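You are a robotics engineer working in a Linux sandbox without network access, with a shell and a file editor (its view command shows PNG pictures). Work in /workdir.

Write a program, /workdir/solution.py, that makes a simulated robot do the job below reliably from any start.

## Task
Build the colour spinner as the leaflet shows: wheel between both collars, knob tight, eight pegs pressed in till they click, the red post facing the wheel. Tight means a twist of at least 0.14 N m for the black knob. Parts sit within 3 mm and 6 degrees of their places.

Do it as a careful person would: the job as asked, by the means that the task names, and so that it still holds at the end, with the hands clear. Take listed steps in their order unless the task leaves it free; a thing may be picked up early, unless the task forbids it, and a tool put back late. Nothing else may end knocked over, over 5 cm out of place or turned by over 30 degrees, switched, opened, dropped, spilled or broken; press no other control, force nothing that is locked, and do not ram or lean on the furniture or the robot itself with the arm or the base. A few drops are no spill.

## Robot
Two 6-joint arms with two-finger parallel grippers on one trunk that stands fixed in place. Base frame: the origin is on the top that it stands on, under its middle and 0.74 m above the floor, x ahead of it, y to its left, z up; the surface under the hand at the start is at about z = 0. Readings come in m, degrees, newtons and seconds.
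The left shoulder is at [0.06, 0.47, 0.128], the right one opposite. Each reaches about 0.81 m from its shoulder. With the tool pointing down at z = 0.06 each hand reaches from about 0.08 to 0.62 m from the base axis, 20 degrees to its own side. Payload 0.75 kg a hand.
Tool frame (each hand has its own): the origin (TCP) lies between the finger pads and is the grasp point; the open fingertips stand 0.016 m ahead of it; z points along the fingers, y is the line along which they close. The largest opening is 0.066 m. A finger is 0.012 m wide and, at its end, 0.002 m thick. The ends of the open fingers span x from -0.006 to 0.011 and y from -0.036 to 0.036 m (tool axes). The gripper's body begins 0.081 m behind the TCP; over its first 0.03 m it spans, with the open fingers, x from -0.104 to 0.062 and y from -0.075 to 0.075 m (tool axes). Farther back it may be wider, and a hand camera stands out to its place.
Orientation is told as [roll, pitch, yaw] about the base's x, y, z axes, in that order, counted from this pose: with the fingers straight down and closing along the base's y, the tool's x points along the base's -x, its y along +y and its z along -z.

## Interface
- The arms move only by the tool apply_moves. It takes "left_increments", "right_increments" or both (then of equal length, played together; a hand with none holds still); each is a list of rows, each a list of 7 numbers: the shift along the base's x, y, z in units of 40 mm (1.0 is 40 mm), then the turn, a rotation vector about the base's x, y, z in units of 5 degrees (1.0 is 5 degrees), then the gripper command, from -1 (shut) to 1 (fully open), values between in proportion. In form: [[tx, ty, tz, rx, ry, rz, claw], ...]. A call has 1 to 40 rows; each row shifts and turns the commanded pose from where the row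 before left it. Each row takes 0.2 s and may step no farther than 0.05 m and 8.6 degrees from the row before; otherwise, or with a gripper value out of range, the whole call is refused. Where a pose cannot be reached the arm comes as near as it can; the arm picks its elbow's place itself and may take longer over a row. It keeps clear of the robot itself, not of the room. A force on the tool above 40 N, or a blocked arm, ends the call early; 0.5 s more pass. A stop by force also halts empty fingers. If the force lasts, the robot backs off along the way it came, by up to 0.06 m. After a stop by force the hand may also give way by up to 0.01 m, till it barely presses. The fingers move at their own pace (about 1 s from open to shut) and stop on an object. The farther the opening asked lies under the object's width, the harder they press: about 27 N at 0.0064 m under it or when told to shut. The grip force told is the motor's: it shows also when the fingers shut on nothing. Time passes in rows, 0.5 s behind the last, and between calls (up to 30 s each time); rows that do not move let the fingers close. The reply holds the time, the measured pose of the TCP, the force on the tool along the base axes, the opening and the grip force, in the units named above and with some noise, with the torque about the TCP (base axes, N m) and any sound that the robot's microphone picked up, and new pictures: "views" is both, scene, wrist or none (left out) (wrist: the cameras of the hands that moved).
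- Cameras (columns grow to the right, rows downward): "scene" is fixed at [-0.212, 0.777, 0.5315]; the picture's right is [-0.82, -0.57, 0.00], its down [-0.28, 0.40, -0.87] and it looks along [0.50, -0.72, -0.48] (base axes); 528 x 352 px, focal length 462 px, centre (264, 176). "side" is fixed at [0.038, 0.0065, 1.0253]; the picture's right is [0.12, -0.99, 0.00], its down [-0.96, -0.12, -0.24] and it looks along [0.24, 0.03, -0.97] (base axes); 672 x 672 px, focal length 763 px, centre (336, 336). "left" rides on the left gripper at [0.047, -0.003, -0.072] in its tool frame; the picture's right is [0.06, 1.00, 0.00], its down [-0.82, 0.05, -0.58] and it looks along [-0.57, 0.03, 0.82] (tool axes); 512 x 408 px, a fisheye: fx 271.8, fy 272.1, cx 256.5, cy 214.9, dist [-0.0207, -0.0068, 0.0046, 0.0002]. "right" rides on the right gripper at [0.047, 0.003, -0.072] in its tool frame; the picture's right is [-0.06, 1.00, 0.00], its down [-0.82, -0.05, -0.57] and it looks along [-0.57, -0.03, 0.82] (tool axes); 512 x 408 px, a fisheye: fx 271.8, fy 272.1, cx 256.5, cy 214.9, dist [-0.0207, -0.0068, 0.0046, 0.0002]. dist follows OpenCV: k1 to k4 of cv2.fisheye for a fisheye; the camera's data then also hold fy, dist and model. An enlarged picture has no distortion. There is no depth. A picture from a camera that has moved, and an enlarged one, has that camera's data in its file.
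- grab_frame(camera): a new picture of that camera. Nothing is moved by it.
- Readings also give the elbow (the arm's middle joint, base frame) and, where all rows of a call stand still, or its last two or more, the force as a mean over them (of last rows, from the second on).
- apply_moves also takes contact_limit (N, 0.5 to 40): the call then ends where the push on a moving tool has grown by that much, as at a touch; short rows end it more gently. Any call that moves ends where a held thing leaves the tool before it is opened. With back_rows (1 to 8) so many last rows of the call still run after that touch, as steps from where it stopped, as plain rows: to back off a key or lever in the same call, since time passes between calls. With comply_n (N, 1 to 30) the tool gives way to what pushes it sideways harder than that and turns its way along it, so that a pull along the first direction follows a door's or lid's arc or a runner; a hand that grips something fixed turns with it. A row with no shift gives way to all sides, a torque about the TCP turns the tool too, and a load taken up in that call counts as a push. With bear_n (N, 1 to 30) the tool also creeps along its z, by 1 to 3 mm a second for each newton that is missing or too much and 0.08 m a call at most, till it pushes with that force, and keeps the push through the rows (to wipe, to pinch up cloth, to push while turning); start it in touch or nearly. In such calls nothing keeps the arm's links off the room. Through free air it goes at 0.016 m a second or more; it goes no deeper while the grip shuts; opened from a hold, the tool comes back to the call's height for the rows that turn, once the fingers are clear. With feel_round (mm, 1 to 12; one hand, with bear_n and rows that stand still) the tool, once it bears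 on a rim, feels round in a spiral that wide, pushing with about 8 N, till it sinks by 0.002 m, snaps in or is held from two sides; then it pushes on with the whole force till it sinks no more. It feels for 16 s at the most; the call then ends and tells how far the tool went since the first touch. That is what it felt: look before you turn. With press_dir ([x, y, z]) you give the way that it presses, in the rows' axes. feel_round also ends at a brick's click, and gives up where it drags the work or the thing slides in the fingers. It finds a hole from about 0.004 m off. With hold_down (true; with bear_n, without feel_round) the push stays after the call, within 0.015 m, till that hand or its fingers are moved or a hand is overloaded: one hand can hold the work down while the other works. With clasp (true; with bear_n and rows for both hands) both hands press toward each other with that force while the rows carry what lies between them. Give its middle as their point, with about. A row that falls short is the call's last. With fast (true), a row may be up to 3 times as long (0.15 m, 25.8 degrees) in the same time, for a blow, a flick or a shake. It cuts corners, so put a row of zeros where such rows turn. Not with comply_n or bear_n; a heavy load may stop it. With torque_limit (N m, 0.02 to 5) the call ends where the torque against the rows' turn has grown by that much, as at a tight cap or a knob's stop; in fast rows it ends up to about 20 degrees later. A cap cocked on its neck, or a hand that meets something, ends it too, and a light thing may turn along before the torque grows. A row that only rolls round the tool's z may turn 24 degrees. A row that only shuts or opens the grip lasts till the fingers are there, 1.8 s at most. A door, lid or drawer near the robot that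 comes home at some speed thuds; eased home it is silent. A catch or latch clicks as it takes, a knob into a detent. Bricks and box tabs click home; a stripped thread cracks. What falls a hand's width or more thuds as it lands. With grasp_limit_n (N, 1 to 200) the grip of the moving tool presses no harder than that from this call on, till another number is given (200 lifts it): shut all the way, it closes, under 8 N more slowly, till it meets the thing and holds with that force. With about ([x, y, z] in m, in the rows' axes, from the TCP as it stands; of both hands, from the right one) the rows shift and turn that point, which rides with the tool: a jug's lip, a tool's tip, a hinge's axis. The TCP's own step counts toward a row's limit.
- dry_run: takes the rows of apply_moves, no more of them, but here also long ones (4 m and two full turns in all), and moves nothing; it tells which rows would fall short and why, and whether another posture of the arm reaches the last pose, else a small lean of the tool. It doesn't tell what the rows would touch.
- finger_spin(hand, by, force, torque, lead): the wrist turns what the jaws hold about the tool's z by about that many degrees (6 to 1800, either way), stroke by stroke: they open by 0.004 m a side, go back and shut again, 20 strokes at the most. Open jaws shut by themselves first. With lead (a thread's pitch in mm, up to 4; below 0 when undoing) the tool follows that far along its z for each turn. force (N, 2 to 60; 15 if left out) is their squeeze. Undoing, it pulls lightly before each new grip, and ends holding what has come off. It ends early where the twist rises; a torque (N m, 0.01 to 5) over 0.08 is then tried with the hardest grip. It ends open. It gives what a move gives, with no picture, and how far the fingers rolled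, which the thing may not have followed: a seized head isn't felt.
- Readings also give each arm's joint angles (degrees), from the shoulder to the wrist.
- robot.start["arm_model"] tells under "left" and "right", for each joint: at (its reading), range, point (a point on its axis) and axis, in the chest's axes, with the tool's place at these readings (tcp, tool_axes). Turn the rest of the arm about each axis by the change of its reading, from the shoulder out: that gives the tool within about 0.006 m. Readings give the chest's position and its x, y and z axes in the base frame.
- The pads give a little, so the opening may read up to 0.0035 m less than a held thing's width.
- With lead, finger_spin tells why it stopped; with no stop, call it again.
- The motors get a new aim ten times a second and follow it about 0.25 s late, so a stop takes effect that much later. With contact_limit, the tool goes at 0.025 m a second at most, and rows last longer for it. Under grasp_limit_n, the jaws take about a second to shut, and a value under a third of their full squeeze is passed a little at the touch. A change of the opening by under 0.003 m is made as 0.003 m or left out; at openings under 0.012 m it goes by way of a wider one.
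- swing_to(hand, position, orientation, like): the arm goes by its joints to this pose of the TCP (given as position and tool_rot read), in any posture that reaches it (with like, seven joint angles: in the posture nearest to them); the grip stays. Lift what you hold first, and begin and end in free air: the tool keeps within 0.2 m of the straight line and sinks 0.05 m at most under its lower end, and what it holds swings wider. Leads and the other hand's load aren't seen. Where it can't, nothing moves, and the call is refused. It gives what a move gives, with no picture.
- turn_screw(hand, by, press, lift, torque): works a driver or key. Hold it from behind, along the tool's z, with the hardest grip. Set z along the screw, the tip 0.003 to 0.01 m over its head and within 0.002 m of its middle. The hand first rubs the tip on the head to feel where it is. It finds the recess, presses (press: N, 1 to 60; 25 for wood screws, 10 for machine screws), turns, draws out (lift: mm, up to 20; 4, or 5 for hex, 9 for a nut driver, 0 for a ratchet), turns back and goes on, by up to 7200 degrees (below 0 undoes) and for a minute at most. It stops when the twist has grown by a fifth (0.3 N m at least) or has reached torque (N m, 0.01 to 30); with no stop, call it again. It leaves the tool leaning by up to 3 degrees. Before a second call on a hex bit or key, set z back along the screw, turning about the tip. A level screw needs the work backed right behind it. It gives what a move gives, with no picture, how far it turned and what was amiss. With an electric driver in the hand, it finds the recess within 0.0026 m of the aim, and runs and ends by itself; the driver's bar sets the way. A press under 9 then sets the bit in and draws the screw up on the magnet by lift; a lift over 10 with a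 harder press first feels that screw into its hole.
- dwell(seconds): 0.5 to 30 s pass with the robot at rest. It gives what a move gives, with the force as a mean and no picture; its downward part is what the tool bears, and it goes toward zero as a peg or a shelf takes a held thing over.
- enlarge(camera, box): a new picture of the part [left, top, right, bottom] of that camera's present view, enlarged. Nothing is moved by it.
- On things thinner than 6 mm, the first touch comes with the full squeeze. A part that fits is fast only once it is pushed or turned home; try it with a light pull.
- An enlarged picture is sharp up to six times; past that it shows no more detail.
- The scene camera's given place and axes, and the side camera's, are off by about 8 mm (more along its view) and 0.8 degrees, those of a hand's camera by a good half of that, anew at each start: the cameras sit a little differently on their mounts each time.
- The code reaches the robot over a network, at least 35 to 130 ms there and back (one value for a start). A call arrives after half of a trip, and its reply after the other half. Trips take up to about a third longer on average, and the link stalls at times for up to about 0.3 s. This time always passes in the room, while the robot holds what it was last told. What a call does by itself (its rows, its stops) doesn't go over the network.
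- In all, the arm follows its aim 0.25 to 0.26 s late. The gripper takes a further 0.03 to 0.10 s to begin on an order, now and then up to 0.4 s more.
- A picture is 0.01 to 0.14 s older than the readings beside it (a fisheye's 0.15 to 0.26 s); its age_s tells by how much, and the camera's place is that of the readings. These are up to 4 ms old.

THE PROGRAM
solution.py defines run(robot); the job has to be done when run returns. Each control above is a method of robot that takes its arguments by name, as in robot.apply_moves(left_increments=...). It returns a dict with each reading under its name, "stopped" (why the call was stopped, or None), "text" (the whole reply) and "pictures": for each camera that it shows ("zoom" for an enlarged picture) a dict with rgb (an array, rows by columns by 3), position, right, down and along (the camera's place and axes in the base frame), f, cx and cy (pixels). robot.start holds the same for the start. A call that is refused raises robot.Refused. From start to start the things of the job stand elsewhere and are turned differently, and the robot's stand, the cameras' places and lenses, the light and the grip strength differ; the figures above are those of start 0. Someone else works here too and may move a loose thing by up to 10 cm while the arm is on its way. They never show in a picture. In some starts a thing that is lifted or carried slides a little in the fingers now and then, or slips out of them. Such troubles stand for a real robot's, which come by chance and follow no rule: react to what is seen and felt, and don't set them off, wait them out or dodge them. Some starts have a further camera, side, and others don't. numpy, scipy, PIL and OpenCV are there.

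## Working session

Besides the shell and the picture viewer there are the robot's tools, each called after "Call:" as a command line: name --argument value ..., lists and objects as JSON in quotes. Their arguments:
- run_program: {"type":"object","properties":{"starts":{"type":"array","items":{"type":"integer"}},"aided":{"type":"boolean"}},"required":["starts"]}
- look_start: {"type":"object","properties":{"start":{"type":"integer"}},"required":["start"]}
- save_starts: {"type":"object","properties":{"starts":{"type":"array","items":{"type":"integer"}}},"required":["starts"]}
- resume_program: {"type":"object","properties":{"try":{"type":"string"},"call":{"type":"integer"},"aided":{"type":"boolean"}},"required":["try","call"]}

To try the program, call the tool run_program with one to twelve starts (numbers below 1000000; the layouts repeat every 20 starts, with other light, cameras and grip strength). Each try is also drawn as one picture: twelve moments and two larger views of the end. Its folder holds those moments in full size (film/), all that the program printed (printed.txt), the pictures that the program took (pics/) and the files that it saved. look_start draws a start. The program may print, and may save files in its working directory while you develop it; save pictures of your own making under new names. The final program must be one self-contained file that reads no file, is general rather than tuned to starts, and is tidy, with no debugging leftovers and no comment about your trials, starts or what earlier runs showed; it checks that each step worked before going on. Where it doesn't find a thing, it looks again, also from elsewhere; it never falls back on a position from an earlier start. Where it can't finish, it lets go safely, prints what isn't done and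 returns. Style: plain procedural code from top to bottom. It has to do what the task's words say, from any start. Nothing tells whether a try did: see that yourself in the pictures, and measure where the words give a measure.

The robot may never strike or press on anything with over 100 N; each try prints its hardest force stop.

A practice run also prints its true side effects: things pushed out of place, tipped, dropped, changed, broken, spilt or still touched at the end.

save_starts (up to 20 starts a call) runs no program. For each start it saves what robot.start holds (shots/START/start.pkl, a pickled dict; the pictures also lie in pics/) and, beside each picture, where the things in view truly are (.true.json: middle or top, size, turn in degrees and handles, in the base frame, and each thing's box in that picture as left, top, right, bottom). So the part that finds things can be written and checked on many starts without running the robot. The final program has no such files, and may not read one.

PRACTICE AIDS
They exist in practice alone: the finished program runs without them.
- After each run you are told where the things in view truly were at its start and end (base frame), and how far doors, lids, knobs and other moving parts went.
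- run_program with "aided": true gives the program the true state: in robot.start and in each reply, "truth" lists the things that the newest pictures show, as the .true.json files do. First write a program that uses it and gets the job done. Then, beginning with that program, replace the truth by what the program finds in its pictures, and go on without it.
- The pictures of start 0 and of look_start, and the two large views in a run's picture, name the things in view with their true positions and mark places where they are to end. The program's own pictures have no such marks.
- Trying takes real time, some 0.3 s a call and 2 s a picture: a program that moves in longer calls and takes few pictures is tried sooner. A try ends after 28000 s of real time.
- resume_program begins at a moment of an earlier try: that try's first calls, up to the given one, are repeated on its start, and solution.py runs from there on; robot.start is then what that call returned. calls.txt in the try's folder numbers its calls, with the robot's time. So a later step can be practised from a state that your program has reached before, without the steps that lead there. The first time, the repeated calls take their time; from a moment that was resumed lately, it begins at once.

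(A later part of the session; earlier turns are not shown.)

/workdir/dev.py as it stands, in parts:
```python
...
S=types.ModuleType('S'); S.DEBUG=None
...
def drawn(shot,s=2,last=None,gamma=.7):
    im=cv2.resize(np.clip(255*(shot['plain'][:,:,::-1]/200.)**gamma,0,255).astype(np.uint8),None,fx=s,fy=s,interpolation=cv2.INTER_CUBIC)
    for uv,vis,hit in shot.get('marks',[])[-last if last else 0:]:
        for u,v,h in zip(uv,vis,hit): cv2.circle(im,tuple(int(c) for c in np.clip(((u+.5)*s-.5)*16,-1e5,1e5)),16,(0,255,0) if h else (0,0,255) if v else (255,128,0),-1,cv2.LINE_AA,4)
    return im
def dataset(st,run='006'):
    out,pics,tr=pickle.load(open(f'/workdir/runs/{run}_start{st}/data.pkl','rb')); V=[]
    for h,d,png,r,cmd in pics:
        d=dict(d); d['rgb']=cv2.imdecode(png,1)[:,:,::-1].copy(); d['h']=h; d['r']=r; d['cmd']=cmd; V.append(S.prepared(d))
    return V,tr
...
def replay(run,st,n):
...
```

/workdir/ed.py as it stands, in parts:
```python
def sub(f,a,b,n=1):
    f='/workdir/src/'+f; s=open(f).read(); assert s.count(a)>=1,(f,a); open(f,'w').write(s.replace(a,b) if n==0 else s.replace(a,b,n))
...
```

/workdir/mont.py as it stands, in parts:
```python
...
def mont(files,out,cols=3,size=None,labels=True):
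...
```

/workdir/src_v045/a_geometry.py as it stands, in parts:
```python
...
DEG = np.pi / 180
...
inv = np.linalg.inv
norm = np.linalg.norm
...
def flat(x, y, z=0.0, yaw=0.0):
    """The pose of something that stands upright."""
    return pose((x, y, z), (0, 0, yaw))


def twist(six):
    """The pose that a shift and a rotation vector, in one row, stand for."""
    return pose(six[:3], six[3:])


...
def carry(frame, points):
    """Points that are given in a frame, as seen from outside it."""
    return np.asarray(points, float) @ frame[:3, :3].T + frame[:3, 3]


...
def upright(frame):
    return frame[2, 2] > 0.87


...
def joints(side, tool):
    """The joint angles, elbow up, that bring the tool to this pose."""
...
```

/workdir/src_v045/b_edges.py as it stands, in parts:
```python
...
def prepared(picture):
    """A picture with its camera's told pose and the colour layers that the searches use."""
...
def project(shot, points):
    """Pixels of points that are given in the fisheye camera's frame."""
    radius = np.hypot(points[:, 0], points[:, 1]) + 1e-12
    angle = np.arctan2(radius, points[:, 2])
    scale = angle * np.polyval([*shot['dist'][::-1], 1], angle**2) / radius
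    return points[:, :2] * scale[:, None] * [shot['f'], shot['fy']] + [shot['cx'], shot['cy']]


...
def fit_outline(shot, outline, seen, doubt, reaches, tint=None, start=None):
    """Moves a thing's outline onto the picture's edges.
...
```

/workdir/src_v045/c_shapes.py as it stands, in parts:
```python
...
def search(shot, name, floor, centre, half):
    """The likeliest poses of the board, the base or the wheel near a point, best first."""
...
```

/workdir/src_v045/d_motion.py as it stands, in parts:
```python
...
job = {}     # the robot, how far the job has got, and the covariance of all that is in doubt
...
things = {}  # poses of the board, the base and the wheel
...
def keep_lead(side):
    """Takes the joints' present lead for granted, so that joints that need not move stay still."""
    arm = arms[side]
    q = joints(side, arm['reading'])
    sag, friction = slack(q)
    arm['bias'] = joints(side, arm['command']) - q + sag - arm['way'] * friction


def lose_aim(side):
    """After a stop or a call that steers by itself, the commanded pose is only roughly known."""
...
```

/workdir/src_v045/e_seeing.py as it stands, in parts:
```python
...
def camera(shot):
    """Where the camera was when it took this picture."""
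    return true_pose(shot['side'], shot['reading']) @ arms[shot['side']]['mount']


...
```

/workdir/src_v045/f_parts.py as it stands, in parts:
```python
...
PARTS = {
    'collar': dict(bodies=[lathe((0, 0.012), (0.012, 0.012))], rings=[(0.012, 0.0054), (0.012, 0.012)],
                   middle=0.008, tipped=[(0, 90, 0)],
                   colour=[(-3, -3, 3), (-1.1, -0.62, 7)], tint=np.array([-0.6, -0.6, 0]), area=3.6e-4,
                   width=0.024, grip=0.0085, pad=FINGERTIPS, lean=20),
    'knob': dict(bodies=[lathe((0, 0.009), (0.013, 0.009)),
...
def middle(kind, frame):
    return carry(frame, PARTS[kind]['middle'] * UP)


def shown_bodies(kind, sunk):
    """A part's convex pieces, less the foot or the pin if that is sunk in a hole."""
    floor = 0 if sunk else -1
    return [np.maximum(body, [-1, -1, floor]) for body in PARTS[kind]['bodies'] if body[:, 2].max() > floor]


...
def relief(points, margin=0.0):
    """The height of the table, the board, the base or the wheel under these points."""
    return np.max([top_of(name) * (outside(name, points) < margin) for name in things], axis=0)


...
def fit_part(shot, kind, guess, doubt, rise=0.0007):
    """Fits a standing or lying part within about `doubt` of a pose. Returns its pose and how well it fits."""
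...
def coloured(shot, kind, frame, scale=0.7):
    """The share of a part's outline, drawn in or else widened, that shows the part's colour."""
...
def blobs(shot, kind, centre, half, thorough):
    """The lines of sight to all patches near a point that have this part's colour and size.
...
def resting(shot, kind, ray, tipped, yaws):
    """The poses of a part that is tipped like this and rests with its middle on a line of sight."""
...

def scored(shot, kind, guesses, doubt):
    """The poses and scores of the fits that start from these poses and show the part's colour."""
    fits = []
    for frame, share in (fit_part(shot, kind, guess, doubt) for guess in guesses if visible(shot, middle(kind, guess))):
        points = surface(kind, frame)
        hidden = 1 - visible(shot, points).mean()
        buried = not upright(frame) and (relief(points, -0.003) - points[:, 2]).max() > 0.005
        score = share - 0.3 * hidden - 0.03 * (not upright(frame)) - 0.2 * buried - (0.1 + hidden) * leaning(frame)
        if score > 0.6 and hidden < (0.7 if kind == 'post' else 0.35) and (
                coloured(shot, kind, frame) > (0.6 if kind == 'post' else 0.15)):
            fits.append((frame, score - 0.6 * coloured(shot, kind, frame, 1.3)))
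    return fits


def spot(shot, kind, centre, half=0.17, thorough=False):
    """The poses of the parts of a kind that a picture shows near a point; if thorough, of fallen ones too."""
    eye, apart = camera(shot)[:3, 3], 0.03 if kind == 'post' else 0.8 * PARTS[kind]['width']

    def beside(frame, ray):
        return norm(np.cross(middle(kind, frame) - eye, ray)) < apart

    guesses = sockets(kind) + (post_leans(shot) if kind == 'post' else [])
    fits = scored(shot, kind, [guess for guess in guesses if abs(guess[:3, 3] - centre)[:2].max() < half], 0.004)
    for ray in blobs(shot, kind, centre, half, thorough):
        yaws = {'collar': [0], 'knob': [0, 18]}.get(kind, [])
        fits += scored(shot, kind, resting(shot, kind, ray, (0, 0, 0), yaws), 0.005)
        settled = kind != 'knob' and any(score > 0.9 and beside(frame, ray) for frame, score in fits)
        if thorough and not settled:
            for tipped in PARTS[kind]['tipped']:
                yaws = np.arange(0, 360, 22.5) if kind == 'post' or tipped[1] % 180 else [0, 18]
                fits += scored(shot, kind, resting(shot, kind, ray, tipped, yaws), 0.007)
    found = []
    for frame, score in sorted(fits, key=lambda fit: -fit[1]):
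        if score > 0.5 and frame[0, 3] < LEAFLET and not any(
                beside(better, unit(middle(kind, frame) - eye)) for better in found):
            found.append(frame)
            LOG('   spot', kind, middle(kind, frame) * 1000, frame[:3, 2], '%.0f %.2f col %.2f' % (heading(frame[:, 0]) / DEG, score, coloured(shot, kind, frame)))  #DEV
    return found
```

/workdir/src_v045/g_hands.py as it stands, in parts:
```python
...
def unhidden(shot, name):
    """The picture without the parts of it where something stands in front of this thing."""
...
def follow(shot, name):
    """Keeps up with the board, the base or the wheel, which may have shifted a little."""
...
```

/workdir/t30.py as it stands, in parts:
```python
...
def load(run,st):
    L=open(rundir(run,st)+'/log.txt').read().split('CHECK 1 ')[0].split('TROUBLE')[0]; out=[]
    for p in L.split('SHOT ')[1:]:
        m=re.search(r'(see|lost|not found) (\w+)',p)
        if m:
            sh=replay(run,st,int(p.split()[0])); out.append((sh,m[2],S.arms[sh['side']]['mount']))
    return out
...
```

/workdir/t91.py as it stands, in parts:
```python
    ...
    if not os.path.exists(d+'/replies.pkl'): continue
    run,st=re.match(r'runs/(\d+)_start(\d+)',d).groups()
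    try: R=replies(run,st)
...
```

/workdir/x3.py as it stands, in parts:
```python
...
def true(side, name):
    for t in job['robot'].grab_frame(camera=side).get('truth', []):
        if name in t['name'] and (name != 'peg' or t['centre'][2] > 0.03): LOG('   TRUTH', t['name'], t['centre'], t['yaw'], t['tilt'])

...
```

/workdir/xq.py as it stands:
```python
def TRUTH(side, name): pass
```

```bash
cd /workdir && cat > t100.py <<'E'
import sys,glob,json,numpy as np,cv2
from mont import mont
I=[]
for st,lo,hi in [(516,52,70),(518,52,70),(532,52,70),(535,52,70)]:
    d=glob.glob(f'runs/04[67]_start{st}')[0]
    fs=[f for f in sorted(glob.glob(d+'/pics/*_right.png')) if int(f.split('/')[-1][:3])<110]
    near=[f for f in fs if json.load(open(f[:-3]+'json'))['position'][1]<-0.08]
    print(st,[(f.split('/')[-1][:3],round(json.load(open(f[:-3]+'json'))['position'][2],2)) for f in near])
E
python3 t100.py | cut -c1-600; cat mont.py
```

```text
516 [('000', 0.29), ('003', 0.36), ('004', 0.24), ('006', 0.21), ('019', 0.31), ('021', 0.09), ('023', 0.08), ('025', 0.11), ('050', 0.23), ('052', 0.23), ('066', 0.31), ('067', 0.1), ('069', 0.08), ('071', 0.11), ('085', 0.3), ('086', 0.12), ('095', 0.3), ('096', 0.12), ('098', 0.12), ('099', 0.09), ('101', 0.12)]
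518 [('000', 0.29), ('003', 0.36), ('004', 0.24), ('006', 0.21), ('019', 0.31), ('021', 0.07), ('023', 0.06), ('025', 0.09), ('074', 0.31), ('075', 0.08), ('077', 0.06), ('079', 0.09), ('092', 0.31), ('094', 0.1), ('095', 0.07), ('097', 0.1)]
532 [('000', 0.33), ('003', 0.36), ('004', 0.24), ('006', 0.21), ('019', 0.3), ('021', 0.07), ('023', 0.05), ('025', 0.08), ('079', 0.3), ('080', 0.07), ('082', 0.06), ('083', 0.06), ('085', 0.08), ('102', 0.31), ('107', 0.31), ('108', 0.3)]
535 [('000', 0.29), ('003', 0.36), ('004', 0.23), ('006', 0.21), ('019', 0.3), ('021', 0.08), ('023', 0.07), ('025', 0.1), ('051', 0.23), ('054', 0.23), ('067', 0.3), ('068', 0.08), ('070', 0.07), ('072', 0.1), ('088', 0.31), ('089', 0.12), ('098', 0.31), ('101', 0.15), ('104', 0.12), ('105', 0.12), ('106', 0.08), ('108', 0.11)]
import sys,cv2,numpy as np
def mont(files,out,cols=3,size=None,labels=True):
    ims=[cv2.imread(f) if isinstance(f,str) else f for f in files]
    if size: ims=[cv2.resize(i,(size,int(size*i.shape[0]/i.shape[1])),interpolation=cv2.INTER_AREA if size<i.shape[1] else cv2.INTER_CUBIC) for i in ims]
    H=max(i.shape[0] for i in ims);W=max(i.shape[1] for i in ims)
    rows=(len(ims)+cols-1)//cols
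    o=np.zeros((rows*H,cols*W,3),np.uint8)
    for k,i in enumerate(ims):
        i=i.copy()
        if labels and isinstance(files[k],str): cv2.putText(i,files[k].split('/')[-1][:-4],(3,14),0,0.5,(0,255,255),1)
        o[k//cols*H:k//cols*H+i.shape[0],k%cols*W:k%cols*W+i.shape[1]]=i
    cv2.imwrite(out,o)
if __name__=='__main__':
    mont(sys.argv[4:],sys.argv[1],int(sys.argv[2]),int(sys.argv[3]) or None)
```

```bash
cd /workdir && p() { echo runs/047_start$1/pics/$2_right.png; }; python3 mont.py v/k.png 4 360 $(p 516 085) $(p 516 086) $(p 516 095) $(p 516 096) $(p 532 079) $(p 532 102) $(p 532 107) $(p 532 108) $(p 535 088) $(p 535 089) $(p 535 098) $(p 535 101); ls runs/047_start518/pics | grep png | sed -n 38,62p | tr '\n' ' '
```

```text
082_right.png 087_right.png 090_left.png 092_right.png 094_right.png 095_right.png 097_right.png 099_right.png 100_right.png 106_left.png 107_left.png 108_left.png 110_left.png 111_left.png 115_left.png 117_left.png 118_left.png 119_left.png 120_left.png 123_left.png 124_left.png 125_left.png 208_left.png 210_right.png 211_right.png 
```

View /workdir/v/k.png

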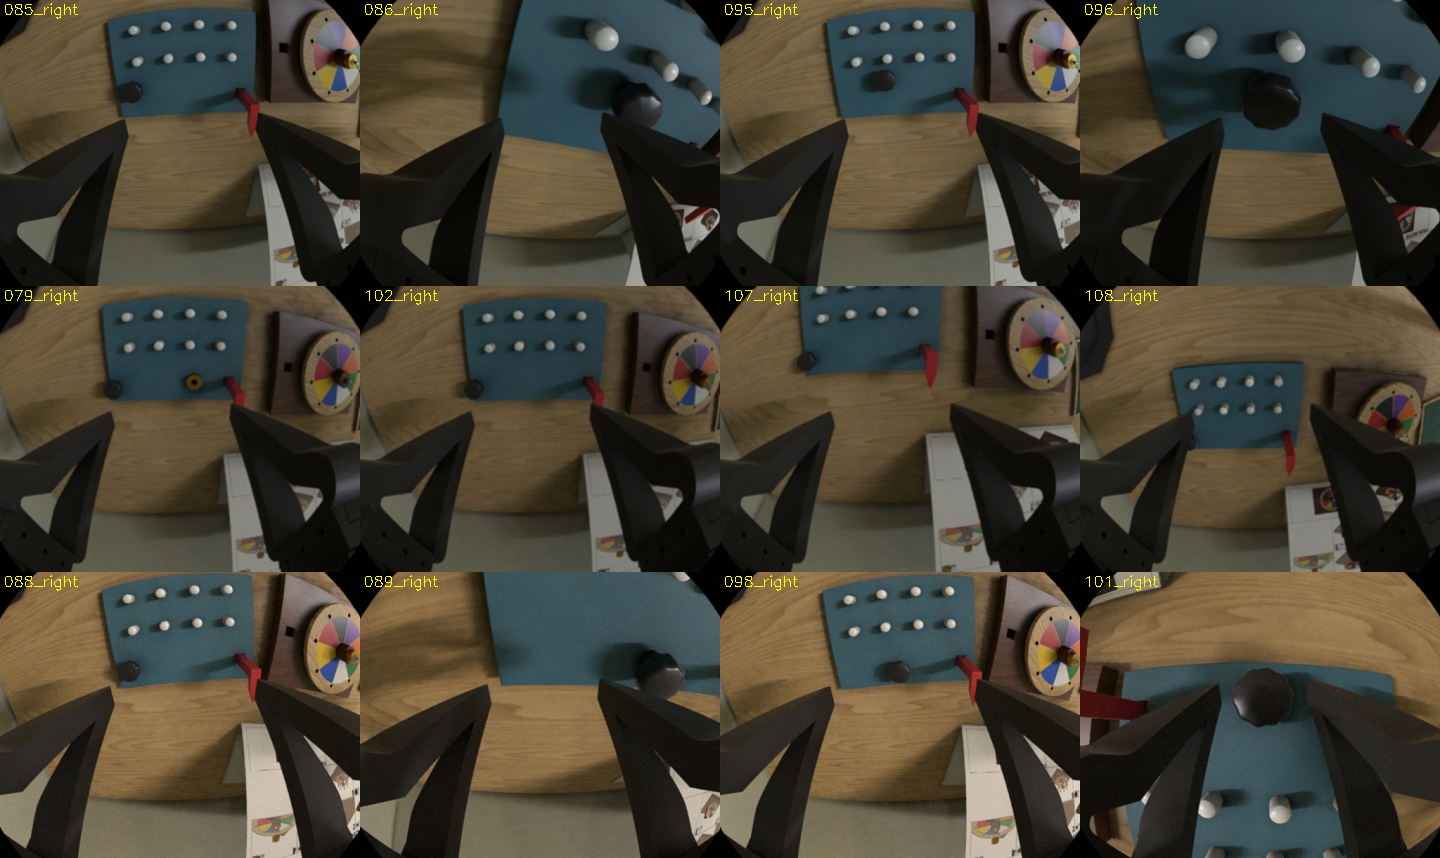

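```bash
cd /workdir && ls runs/047_start532/pics | grep png | awk -F_ '$1>=100 && $1<190' | tr '\n' ' '; python3 mont.py v/k.png 6 250 $(ls runs/047_start532/pics/*.png | awk -F/ '{n=substr($4,1,3)+0; if(n>=102 && n<175) print}' | head -30)
```

```text
102_right.png 104_left.png 107_right.png 108_right.png 111_left.png 112_left.png 115_right.png 116_right.png 117_right.png 120_right.png 121_right.png 122_right.png 128_left.png 129_left.png 130_left.png 135_left.png 136_left.png 137_left.png 138_left.png 140_left.png 142_left.png 143_left.png 144_left.png 
```

View /workdir/v/k.png

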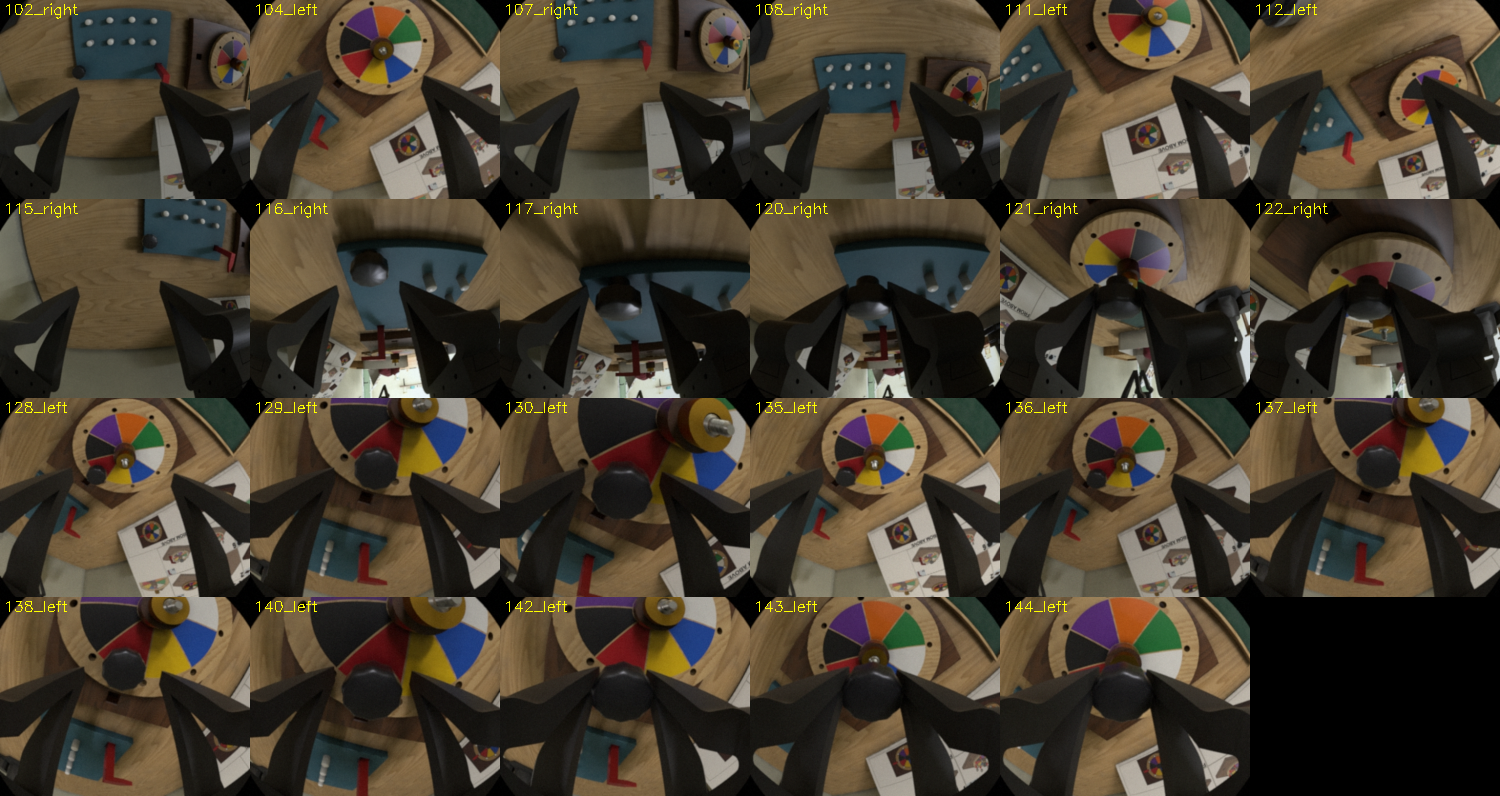

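```bash
cd /workdir && cat > t101.py <<'E'
from dev import *
import json
def load(d,n,board):
    f=glob.glob(f'{d}/pics/{n:03d}_*.json')[0]; p=json.load(open(f)); p['rgb']=cv2.imread(f[:-4]+'png')[:,:,::-1].copy()
    sh=S.prepared(p); seen=inv(sh['told'])@board; best=None
    for dx in (-.015,0,.015):
        for dy in (-.015,0,.015):
            D=np.diag([.02]*3+[4*DEG]*3)**2
            s=S.fit_outline(sh,S.board_outline,seen,D,(20,14,9,5),S.TEAL,(dx,dy,0,0,0,0))[0]
            r=S.fit_outline(sh,S.board_details,seen,D,(4,3,2,2),None,s)
            if best is None or r[3]>best[3]: best=r
    sh['cam']=board@inv(seen@S.twist(best[0])); sh['marks']=[]
    print('board',best[2],best[3]); return sh
S.camera=lambda sh:sh['cam']
S.job.update(bare=set(),mounted=True,pegs=[])
S.things.update(board=flat(.284,-.137,0,-92*DEG),base=flat(.302,.142,0,-88*DEG),wheel=flat(.301,.157,.036))
if __name__=='__main__':
  I=[]
  for n in (102,107,115):
    sh=load('runs/047_start532',n,S.things['board'])
    c=np.array([.284,-.137,.025]); true=flat(.335,-.239,.014,105*DEG)
    rays=S.blobs(sh,'knob',c,.17,True); eye=sh['cam'][:3,3]
    print(n,[ (eye+r*(0.032-eye[2])/r[2])[:2]*1000 for r in rays])
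    for r in rays:
        if norm((eye+r*(0.032-eye[2])/r[2])[:2]-true[:2,3])<.03:
            for g in S.resting(sh,'knob',r,(0,0,0),[0,18]):
                f,s=S.fit_part(sh,'knob',g,.005); print('  guess',g[:3,3]*1000,f[:3,3]*1000,'%.2f %.2f %.2f'%(s,S.coloured(sh,'knob',f),S.coloured(sh,'knob',f,1.3)))
    f,s=S.fit_part(sh,'knob',true,.002); print('  true',f[:3,3]*1000,'%.2f %.2f %.2f'%(s,S.coloured(sh,'knob',f),S.coloured(sh,'knob',f,1.3)))
    print('  spot',[f[:3,3]*1000 for f in S.spot(sh,'knob',c)],[f[:3,3]*1000 for f in S.spot(sh,'knob',c,thorough=True)])
    u=S.project(sh,carry(inv(sh['cam']),[S.middle('knob',true)]))[0].astype(int)
    sh['marks']=[]; S.fit_part(sh,'knob',true,.002)
    im=drawn(sh,6,1)[(u[1]-40)*6:(u[1]+40)*6,(u[0]-40)*6:(u[0]+40)*6]; I.append(im)
    m=cv2.inRange(sh['tints'],*PARTS['knob']['colour'])[u[1]-40:u[1]+40,u[0]-40:u[0]+40]; I.append(cv2.cvtColor(cv2.resize(m,None,fx=6,fy=6,interpolation=0),cv2.COLOR_GRAY2BGR))
    print('  tints',np.median(sh['tints'][u[1]-6:u[1]+6,u[0]-6:u[0]+6].reshape(-1,3),0))
  mont(I[::2]+I[1::2],'v/k.png',3,360)
E
python3 t101.py 2>&1 | cut -c1-330 | head -50
```

```text
board 0.9253731343283582 248
102 [array([ 413.46, -280.96]), array([ 336.14, -240.53]), array([402.22,   4.17]), array([441.21, -11.55]), array([ 397.93, -302.67]), array([ 409.64, -302.67]), array([ 421.35, -302.67]), array([ 433.06, -302.67]), array([ 444.77, -302.67]), array([ 397.93, -290.96]), array([ 409.64, -290.96]), array([ 421.35, -290.96]), array
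  guess [ 341.21 -246.1     0.  ] [ 340.55 -244.28    0.09] 0.96 1.00 0.00
  guess [ 341.21 -246.1     0.  ] [ 340.7  -244.25    0.05] 0.90 1.00 0.00
  guess [ 336.14 -240.53   14.  ] [ 335.49 -238.95   13.87] 0.98 1.00 0.04
  guess [ 336.14 -240.53   14.  ] [ 335.54 -238.93   13.92] 0.83 1.00 0.00
  true [ 335.47 -238.93   13.9 ] 0.96 1.00 0.00
   spot knob [ 340.55 -244.28   18.09] [0. 0. 1.] -3 0.96 col 1.00
   spot knob [ 339.12 -242.68   23.04] [ 0. -0. -1.] 179 0.97 col 1.00
  spot [array([ 340.55, -244.28,    0.09])] [array([ 339.12, -242.68,   41.04])]
  tints [-0.05 -0.05  3.68]
board 0.877906976744186 151
107 [array([ 444.18, -233.4 ]), array([ 336.38, -240.41]), array([440.11,  17.76])]
  guess [ 338.66 -247.93    0.  ] [ 338.05 -246.44    0.1 ] 0.98 0.98 0.04
  guess [ 338.66 -247.93    0.  ] [ 338.17 -246.31    0.07] 0.83 1.00 0.00
  guess [ 336.38 -240.41   14.  ] [ 335.72 -238.7    13.86] 0.98 1.00 0.04
  guess [ 336.38 -240.41   14.  ] [ 335.92 -238.69   13.91] 0.94 1.00 0.00
  true [ 335.7  -238.72   13.87] 0.98 1.00 0.00
   spot knob [ 335.72 -238.7    31.86] [0. 0. 1.] -3 0.95 col 1.00
   spot knob [ 335.72 -238.7    31.86] [0. 0. 1.] -3 0.95 col 1.00
  spot [array([ 335.72, -238.7 ,   13.86])] [array([ 335.72, -238.7 ,   13.86])]
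  tints [-0.05 -0.06  3.75]
board 0.7849462365591398 146
115 [array([ 336.79, -242.04]), array([ 443.52, -187.4 ])]
  guess [ 336.79 -242.04   14.  ] [ 335.72 -241.87   13.99] 0.92 0.94 0.00
  guess [ 336.79 -242.04   14.  ] [ 335.75 -241.77   13.98] 0.83 0.92 0.00
  true [ 335.57 -241.1    13.93] 0.75 0.92 0.00
   spot knob [ 335.72 -241.87   31.99] [0. 0. 1.] -4 0.92 col 0.94
   spot knob [ 335.72 -241.87   31.99] [0. 0. 1.] -4 0.92 col 0.94
  spot [array([ 335.72, -241.87,   13.99])] [array([ 335.72, -241.87,   13.99])]
  tints [-0.01 -0.01  3.59]
```

View /workdir/v/k.png

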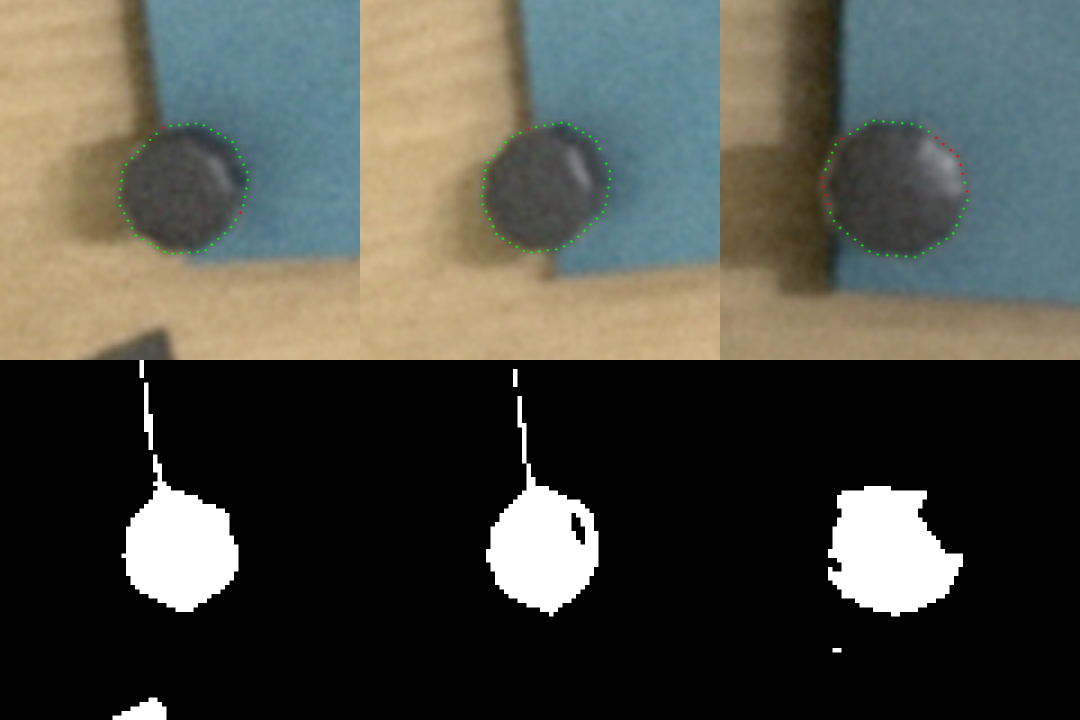

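```bash
cd /workdir && cat t98.py | head -40 && cat t97.py | head -40 && grep -n "buried" src/*.py && grep -n -B3 -A8 "LAND" runs/045_start*/log.txt | sed -n 1,14p | cut -c1-330
```

```text
import re,glob,sys,numpy as np
np.set_printoptions(precision=2,suppress=True,linewidth=200)
A=lambda s: np.array(s.split(),float)
rows=[]
for d in sorted(glob.glob('/workdir/runs/03[04]_start*')+glob.glob('/workdir/runs/04[0125]_start*')):
    try: t=open(d+'/log.txt').read()
    except: continue
    for p in t.split('PICK peg ')[1:]:
        p=p.split('PICK')[0].split('TROUBLE')[0]
        if not p.startswith('right'): continue
        parts=p.split('  LAND ')
        for k,(before,q) in enumerate(zip(parts,parts[1:])):
            pr=re.findall(r'PRESS (\d+) \[(.*?)\] \[(.*?)\] (\w+)',q)
            M=re.findall(r'move r \S+ \[(.*?)\] miss \[(.*?)\] \[(.*?)\] dq \[(.*?)\] F \[(.*?)\] M \[(.*?)\] lead \[(.*?)\]',before)
            if not pr or len(M)<2: continue
            land=A(re.match(r'\S+ \S+ \[(.*?)\]',q)[1]); hv=A(re.findall(r'hover miss \[(.*?)\]',before)[-1])
            rows.append(dict(d=d[-12:],dy=land[1]-hv[1],y=land[1],hy=hv[1],qmiss=A(M[-1][2]),dq=A(M[-1][3]),F=A(M[-1][4]),lead0=A(M[-2][6]),lead1=A(M[-1][6]),ok=pr[-1][3]=='True'))
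dy=np.array([r['dy'] for r in rows]); print(len(rows),dy.mean(),dy.std(),np.std([r['hy'] for r in rows]))
for a,b in ((-5,-1.2),(-1.2,-0.6),(-0.6,-0.2),(-0.2,0.2),(0.2,3)):
    S=[r for r in rows if a<=r['dy']<b]
    print(a,b,len(S),'ok %.2f'%np.mean([r['ok'] for r in S]))
    for k in ('qmiss','dq','F','lead0','lead1'): print('    ',k,np.mean([r[k] for r in S],0),np.std([r[k] for r in S],0))
for d in sorted({r['d'] for r in rows})[-24:]: print(d,np.array([r['dy'] for r in rows if r['d']==d][:14]).round(1))
import re,glob,sys,numpy as np
np.set_printoptions(precision=2,suppress=True,linewidth=200)
A=lambda s: np.array(s.split(),float)
ASIDE=np.array([(0, 0), (0.5, -0.6), (-0.8, 0.4), (1.1, 0.6), (-0.5, -1.1), (0, 1.2), (1.5, -0.4)])
rows=[]
for d in sorted(glob.glob('/workdir/runs/03[04]_start*')+glob.glob('/workdir/runs/04[0125]_start*')):
    try: t=open(d+'/log.txt').read()
    except: continue
    for p in t.split('PICK peg ')[1:]:
        p=p.split('PICK')[0].split('TROUBLE')[0]
        if not p.startswith('right'): continue
        lean=re.match(r'right lean (\S+)',p)[1]
        parts=p.split('  LAND ')
        for k,(before,q) in enumerate(zip(parts,parts[1:])):
            pr=re.findall(r'PRESS (\d+) \[(.*?)\] \[(.*?)\] (\w+)',q)
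            if not pr: continue
            land=A(re.match(r'\S+ \S+ \[(.*?)\]',q)[1]); hv=A(re.findall(r'hover miss \[(.*?)\]',before)[-1])
            rows.append((k,*(land[:2]-ASIDE[k]),land[2],*(A(pr[0][1])[:2]-ASIDE[k]),*hv,float(lean),pr[-1][3]=='True'))
R=np.array(rows); print(len(R))
for k in range(7): print(k,(R[:,0]==k).sum(),R[R[:,0]==k,-1].mean().round(2))
def tab(name,v,edges,sel=None):
    sel=np.ones(len(R),bool) if sel is None else sel
    print(name,' | '.join('%.1f..%.1f: %d/%d'%(a,b,R[sel&(v>=a)&(v<b),-1].sum(),(sel&(v>=a)&(v<b)).sum()) for a,b in zip(edges,edges[1:])))
E_=[-4,-1.5,-1,-0.5,0,0.5,1,4]
for nm,sel in (('first',R[:,0]==0),('later',R[:,0]>0)):
    print(nm)
    tab(' land x',R[:,1],E_,sel); tab(' land y',R[:,2],E_,sel); tab(' land z',R[:,3],[3,5,5.5,6,6.5,7,8,10],sel); tab(' p4 x',R[:,4],E_,sel); tab(' p4 y',R[:,5],E_,sel); tab(' hov z',R[:,8],[-5,-2,-1,0,1,2,5],sel); tab(' lean',R[:,9],[0,8,13,18,23,28,50],sel)
F=R[R[:,0]==0]; print(F[:,1:4].mean(0),F[:,1:4].std(0))
src/f_parts.py:174:        buried = not upright(frame) and (relief(points, -0.003) - points[:, 2]).max() > 0.005
src/f_parts.py:175:        score = share - 0.3 * hidden - 0.03 * (not upright(frame)) - 0.2 * buried - (0.1 + hidden) * leaning(frame)
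runs/045_start412/log.txt-395-see wheel 0.98 100 [ 0.1 -0.1  0.1] [-0.   0.  -0.1] at [303.8 162.2  36.4] -30.7 err [-1.4  0.3 -0.3  2.7 -1.3  0.6] [-1.6  0.  -0.3  2.5  2.4 -1.4]
runs/045_start412/log.txt-396-   hover miss [-0.1  0.6  0.2]
runs/045_start412/log.txt-397-  move r 536.9 [268.  102.2  74.8] miss [0.5 0.4 2.2] [-0.  -0.1 -0.2 -0.   0.1  0.1] dq [-0.   0.3  1.9  0.1 -2.3 -0.1] F [ 0.3 -0.1  2.5] M [-7.  3. -7.] lead [-0.   1.5 -0.2  0.2 -0.1 -0.4] w 0.0113 33.0 
runs/045_start412/log.txt:398:  LAND 0.6 0 [-0.1  0.2  7.2] [ 0.3 -0.1  2.5]
runs/045_start412/log.txt-399-  move r 538.1 [268.1 102.7  70.2] miss [0.1 0.5 2.6] [ 0.  -0.2 -0.  -0.  -0.1  0.1] dq [ 0.   0.3  0.8  0.  -1.1 -0.1] F [ 0.3 -0.4  9.2] M [-10.   6.   0.] lead [-0.1  2.1 -0.   0.2  0.2 -0.4] w 0.0113 32.9 
runs/045_start412/log.txt-400-  PRESS 4 [0.4 0.2 2.6] [ 0.3 -0.4  9.2] False
runs/045_start412/log.txt-401-  move r 539.1 [268.3 102.6  69.6] miss [0.3 0.4 2. ] [-0.1 -0.2  0.   0.3 -0.1 -0. ] dq [-0.   0.2  0.   0.   0.1 -0.1] F [ 0.2 -0.4  9. ] M [16. -7. -2.] lead [ 0.   2.6  0.2 -0.1  0.9 -0.3] w 0.0113 33.9 
runs/045_start412/log.txt-402-  PRESS 8 [0.4 0.  2. ] [ 0.2 -0.4  9. ] False
runs/045_start412/log.txt-403-  move r 540.1 [268.5 102.8  65.5] miss [ 0.4  0.7 -2.1] [ 0.   0.1  0.2 -0.1 -0.6 -0.1] dq [ 0.1  0.2 -0.  -0.3  0.1  0. ] F [ 2.5  4.9 11.8] M [12. -3. -5.] lead [ 0.5  2.9  0.2  0.   1.7 -0.2] w 0.0113 33.3 heard: snap
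runs/045_start412/log.txt-404-  PRESS 12 [ 0.7 -0.1 -2.1] [ 2.5  4.9 11.8] True
runs/045_start412/log.txt-405-  move r 541.1 [268.6 102.4  66.1] miss [ 0.1 -0.4 -0.3] [ 0.  -0.1  0.2 -0.1 -0.1  0.1] dq [ 0.  -0.1 -0.1 -0.   0.1  0. ] F [-0.1  0.2 -0.5] M [-11.   3.  -4.] lead [ 0.5 -0.1 -1.5 -0.   0.4 -0.4] w 0.0113 32.7 
runs/045_start412/log.txt-406-SNAP [0. 0.]
--
runs/045_start412/log.txt-469-see wheel 0.96 79 [ 0.1  0.2 -0.1] [-0.   0.  -0.2] at [303.9 162.3  36.3] 19.7 err [-1.4  0.3 -0.3  2.7 -1.3  0.5] [-1.6  0.  -0.2  2.5  2.4 -1.4]
```

```bash
cd /workdir && cat > e22.py <<'E'
from ed import *
sub('src/f_parts.py','''        buried = not upright(frame) and (relief(points, -0.003) - points[:, 2]).max() > 0.005
''','''        above = carry(frame, np.vstack(shown_bodies(kind, upright(frame))))
        buried = (relief(above, -0.003) - above[:, 2]).max() > 0.005
''')
sub('src/d_motion.py','''    arm['bias'] = joints(side, arm['command']) - q + sag - arm['way'] * friction
''','''    arm['bias'] = joints(side, arm['command']) - q + sag - arm['way'] * friction
    variant = np.random.default_rng().integers(3); LOG('  VARIANT', int(variant))  #DEV
    arm['bias'] = (joints(side, arm['command']) - q + sag) * [(0.3, 1, 1, 1, 1, 1), (0.3, 1, 1, 0.3, 1, 1), (0, 1, 1, 0, 1, 1)][variant] - arm['way'] * friction  #DEV
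''')
E
cat ed.py | head -12; python3 e22.py && python3 t101.py 2>&1 | grep -E "^  spot|^board" | cut -c1-200; grep -n keep_lead src/*.py; ls t7[0-6].py t6*.py | head -20; grep -l "spot(" t*.py | tr '\n' ' '
```

```text
def sub(f,a,b,n=1):
    f='/workdir/src/'+f; s=open(f).read(); assert s.count(a)>=1,(f,a); open(f,'w').write(s.replace(a,b) if n==0 else s.replace(a,b,n))
def between(f,a,b,new):
    f='/workdir/src/'+f; s=open(f).read(); i=s.index(a); j=s.index(b,i); open(f,'w').write(s[:i]+new+s[j:])
src/d_motion.py:103:def keep_lead(side):
src/h_steps.py:222:    keep_lead(side)
t6.py
t60.py
t61.py
t62.py
t63.py
t64.py
t65.py
t66.py
t67.py
t68.py
t69.py
t70.py
t71.py
t72.py
t73.py
t74.py
t75.py
t76.py
t101.py t18.py t31.py t32.py t41.py t43.py t44.py t55.py t66.py t67.py Traceback (most recent call last):
  File "/workdir/e22.py", line 2, in <module>
    sub('src/f_parts.py','''        buried = not upright(frame) and (relief(points, -0.003) - points[:, 2]).max() > 0.005
    ~~~^^^^^^^^^^^^^^^^^^^^^^^^^^^^^^^^^^^^^^^^^^^^^^^^^^^^^^^^^^^^^^^^^^^^^^^^^^^^^^^^^^^^^^^^^^^^^^^^^^^^^^^^^^^^^^^^^^
    ''','''        above = carry(frame, np.vstack(shown_bodies(kind, upright(frame))))
    ^^^^^^^^^^^^^^^^^^^^^^^^^^^^^^^^^^^^^^^^^^^^^^^^^^^^^^^^^^^^^^^^^^^^^^^^^^^^^^^^^^
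            buried = (relief(above, -0.003) - above[:, 2]).max() > 0.005
            ^^^^^^^^^^^^^^^^^^^^^^^^^^^^^^^^^^^^^^^^^^^^^^^^^^^^^^^^^^^^
    ''')
    ^^^^
  File "/workdir/ed.py", line 2, in sub
    f='/workdir/src/'+f; s=open(f).read(); assert s.count(a)>=1,(f,a); open(f,'w').write(s.replace(a,b) if n==0 else s.replace(a,b,n))
                           ~~~~^^^
FileNotFoundError: [Errno 2] No such file or directory: '/workdir/src/src/f_parts.py'
```

```bash
cd /workdir && sed -i "s#sub('src/#sub('#" e22.py && python3 e22.py && python3 t101.py 2>&1 | grep -E "^  spot" | cut -c1-200; cat t67.py | head -30; grep -n -m3 -B3 "spot knob" runs/045_start412/log.txt | cut -c1-160; nproc
```

```text
  spot [array([ 335.49, -238.95,   13.87])] [array([ 339.12, -242.68,   41.04])]
  spot [array([ 335.72, -238.7 ,   13.86])] [array([ 335.72, -238.7 ,   13.86])]
  spot [array([ 335.72, -241.87,   13.99])] [array([ 335.72, -241.87,   13.99])]
from fake import *
I=[]
for st,n in ((101,29),(101,57),(104,32),(104,60)):
    S.LOG=lambda *a:0; S.DEBUG=None; sh=replay(26,st,n); 
    f=S.spot(sh,'post',carry(S.things['board'],POST_PLACE),0.05); S.DEBUG=dbg; sh['marks']=[]
    for g in f: S.fit_part(sh,'post',g,0.0003)
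    print(st,n,[(round(sc,2),fr[:3,2]) for fr,sc in S.scored(dict(sh,marks=[]),'post',S.sockets('post')+S.post_leans(sh),0.004)])
    I.append(drawn(sh,2,1))
mont(I,'v/a.png',2,800)
39-see board 0.93 245 [-0.1 -0.5  0.1] [-0.  0.  0.] at [ 281.1 -135.3   -0.1] -92.8 err [-1.3  0.1 -0.1  2.7 -1.3  0.6] [-1.6  0.2 -0.4  2.7  2.4 -1.5]
40-   spot collar [ 330.2 -162.1   21.9] [0. 0. 1.] -0 0.96 col 0.79
41-   spot collar [ 333.  -108.    21.9] [0. 0. 1.] 0 0.91 col 0.83
42:   spot knob [ 331.  -237.9   31.9] [0. 0. 1.] -2 0.96 col 0.96
--
147-SHOT 29 right
148-see board 0.91 241 [-0.4 -1.  -0. ] [ 0.   0.  -0.1] at [ 281.9 -135.8    0.1] -92.8 err [-1.4  0.3 -0.3  2.7 -1.3  0.6] [-1.6  0.1 -0.4  2.6  2.4 -1.5]
149-   spot collar [ 333.7 -108.4   22.1] [0. 0. 1.] 0 0.93 col 0.75
150:   spot knob [ 331.9 -238.6   32.1] [0. 0. 1.] -2 0.96 col 0.98
--
206-  move r 213.7 [ 286.5 -134.1  238.6] miss [-0.2  1.9  2.6] [ 0.   0.3 -0.9  0.3  0.5 -0.1] dq [ 29.9  12.  -22.3   0.2  10.3  29.8] F [-1.5 -2.9 -1.6] M [ 
207-SHOT 38 right
208-see board 0.91 241 [-0.5 -1.1  0. ] [-0.  0.  0.] at [ 281.7 -135.5    0.1] -92.8 err [-1.4  0.3 -0.3  2.7 -1.3  0.6] [-1.6  0.1 -0.3  2.6  2.4 -1.4]
209:   spot knob [ 331.5 -238.3   32. ] [0. 0. 1.] -3 0.98 col 0.94
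2
```

```bash
cd /workdir && cat > t102.py <<'E'
from dev import *
import re,os
S.LOG=lambda *a:0; S.DEBUG=None
new=S.scored
old_src=open('/workdir/src_v045/f_parts.py').read(); i=old_src.index('def scored('); j=old_src.index('def spot(')
exec(old_src[i:j],S.__dict__); old=S.scored
n_=0
for d in sorted(glob.glob('/workdir/runs/04[0-5]_start*')+glob.glob('/workdir/runs/03[4-9]_start*'),reverse=True):
    if not os.path.exists(d+'/log.txt'): continue
    run,st=re.search(r'(\d+)_start(\d+)',d).groups()
    if len(glob.glob(f'/workdir/runs/{run}_start{st}'))!=1: continue
    blocks=open(d+'/log.txt').read().split('SHOT ')[1:]; k=0
    for b in blocks:
        if '   spot ' not in b: continue
        n=int(b.split()[0]); name=re.search(r'see (\w+)',b); k+=1
        name=name[1] if name else None
        if name=='board' and k>3 and k%4: continue
        try:
            sh=replay(run,st,n)
            if name: S.follow(sh,name)
            c=(S.things[name][:3,3] if name else S.camera(sh)[:3,3]+[0.08,0,0])*[1,1,0]+[0,0,.025]
            sh=S.unhidden(sh,'wheel')
            for kind in ('collar','knob','peg','post'):
                R=[]
                for f in (old,new):
                    S.scored=f; R.append(sorted(tuple((x[:3,3]*1000).round(0)) for x in S.spot(sh,kind,c)))
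                if R[0]!=R[1]: print(run,st,n,name,kind,'old',[np.array(x) for x in R[0] if x not in R[1]],'new',[np.array(x) for x in R[1] if x not in R[0]],flush=True)
            n_+=1
        except Exception as e: print(run,st,n,'ERR',repr(e)[:60],flush=True)
    print('#',run,st,n_,flush=True)
E
(OMP_NUM_THREADS=1 nice -n 19 timeout 2000 python3 t102.py > t102.txt 2>&1 &); sleep 20; cat t102.txt | head; ./build.sh xq.py
```

```text
# 045 449 6
# 045 442 14
# 045 438 22
# 045 435 28
# 045 434 34
```

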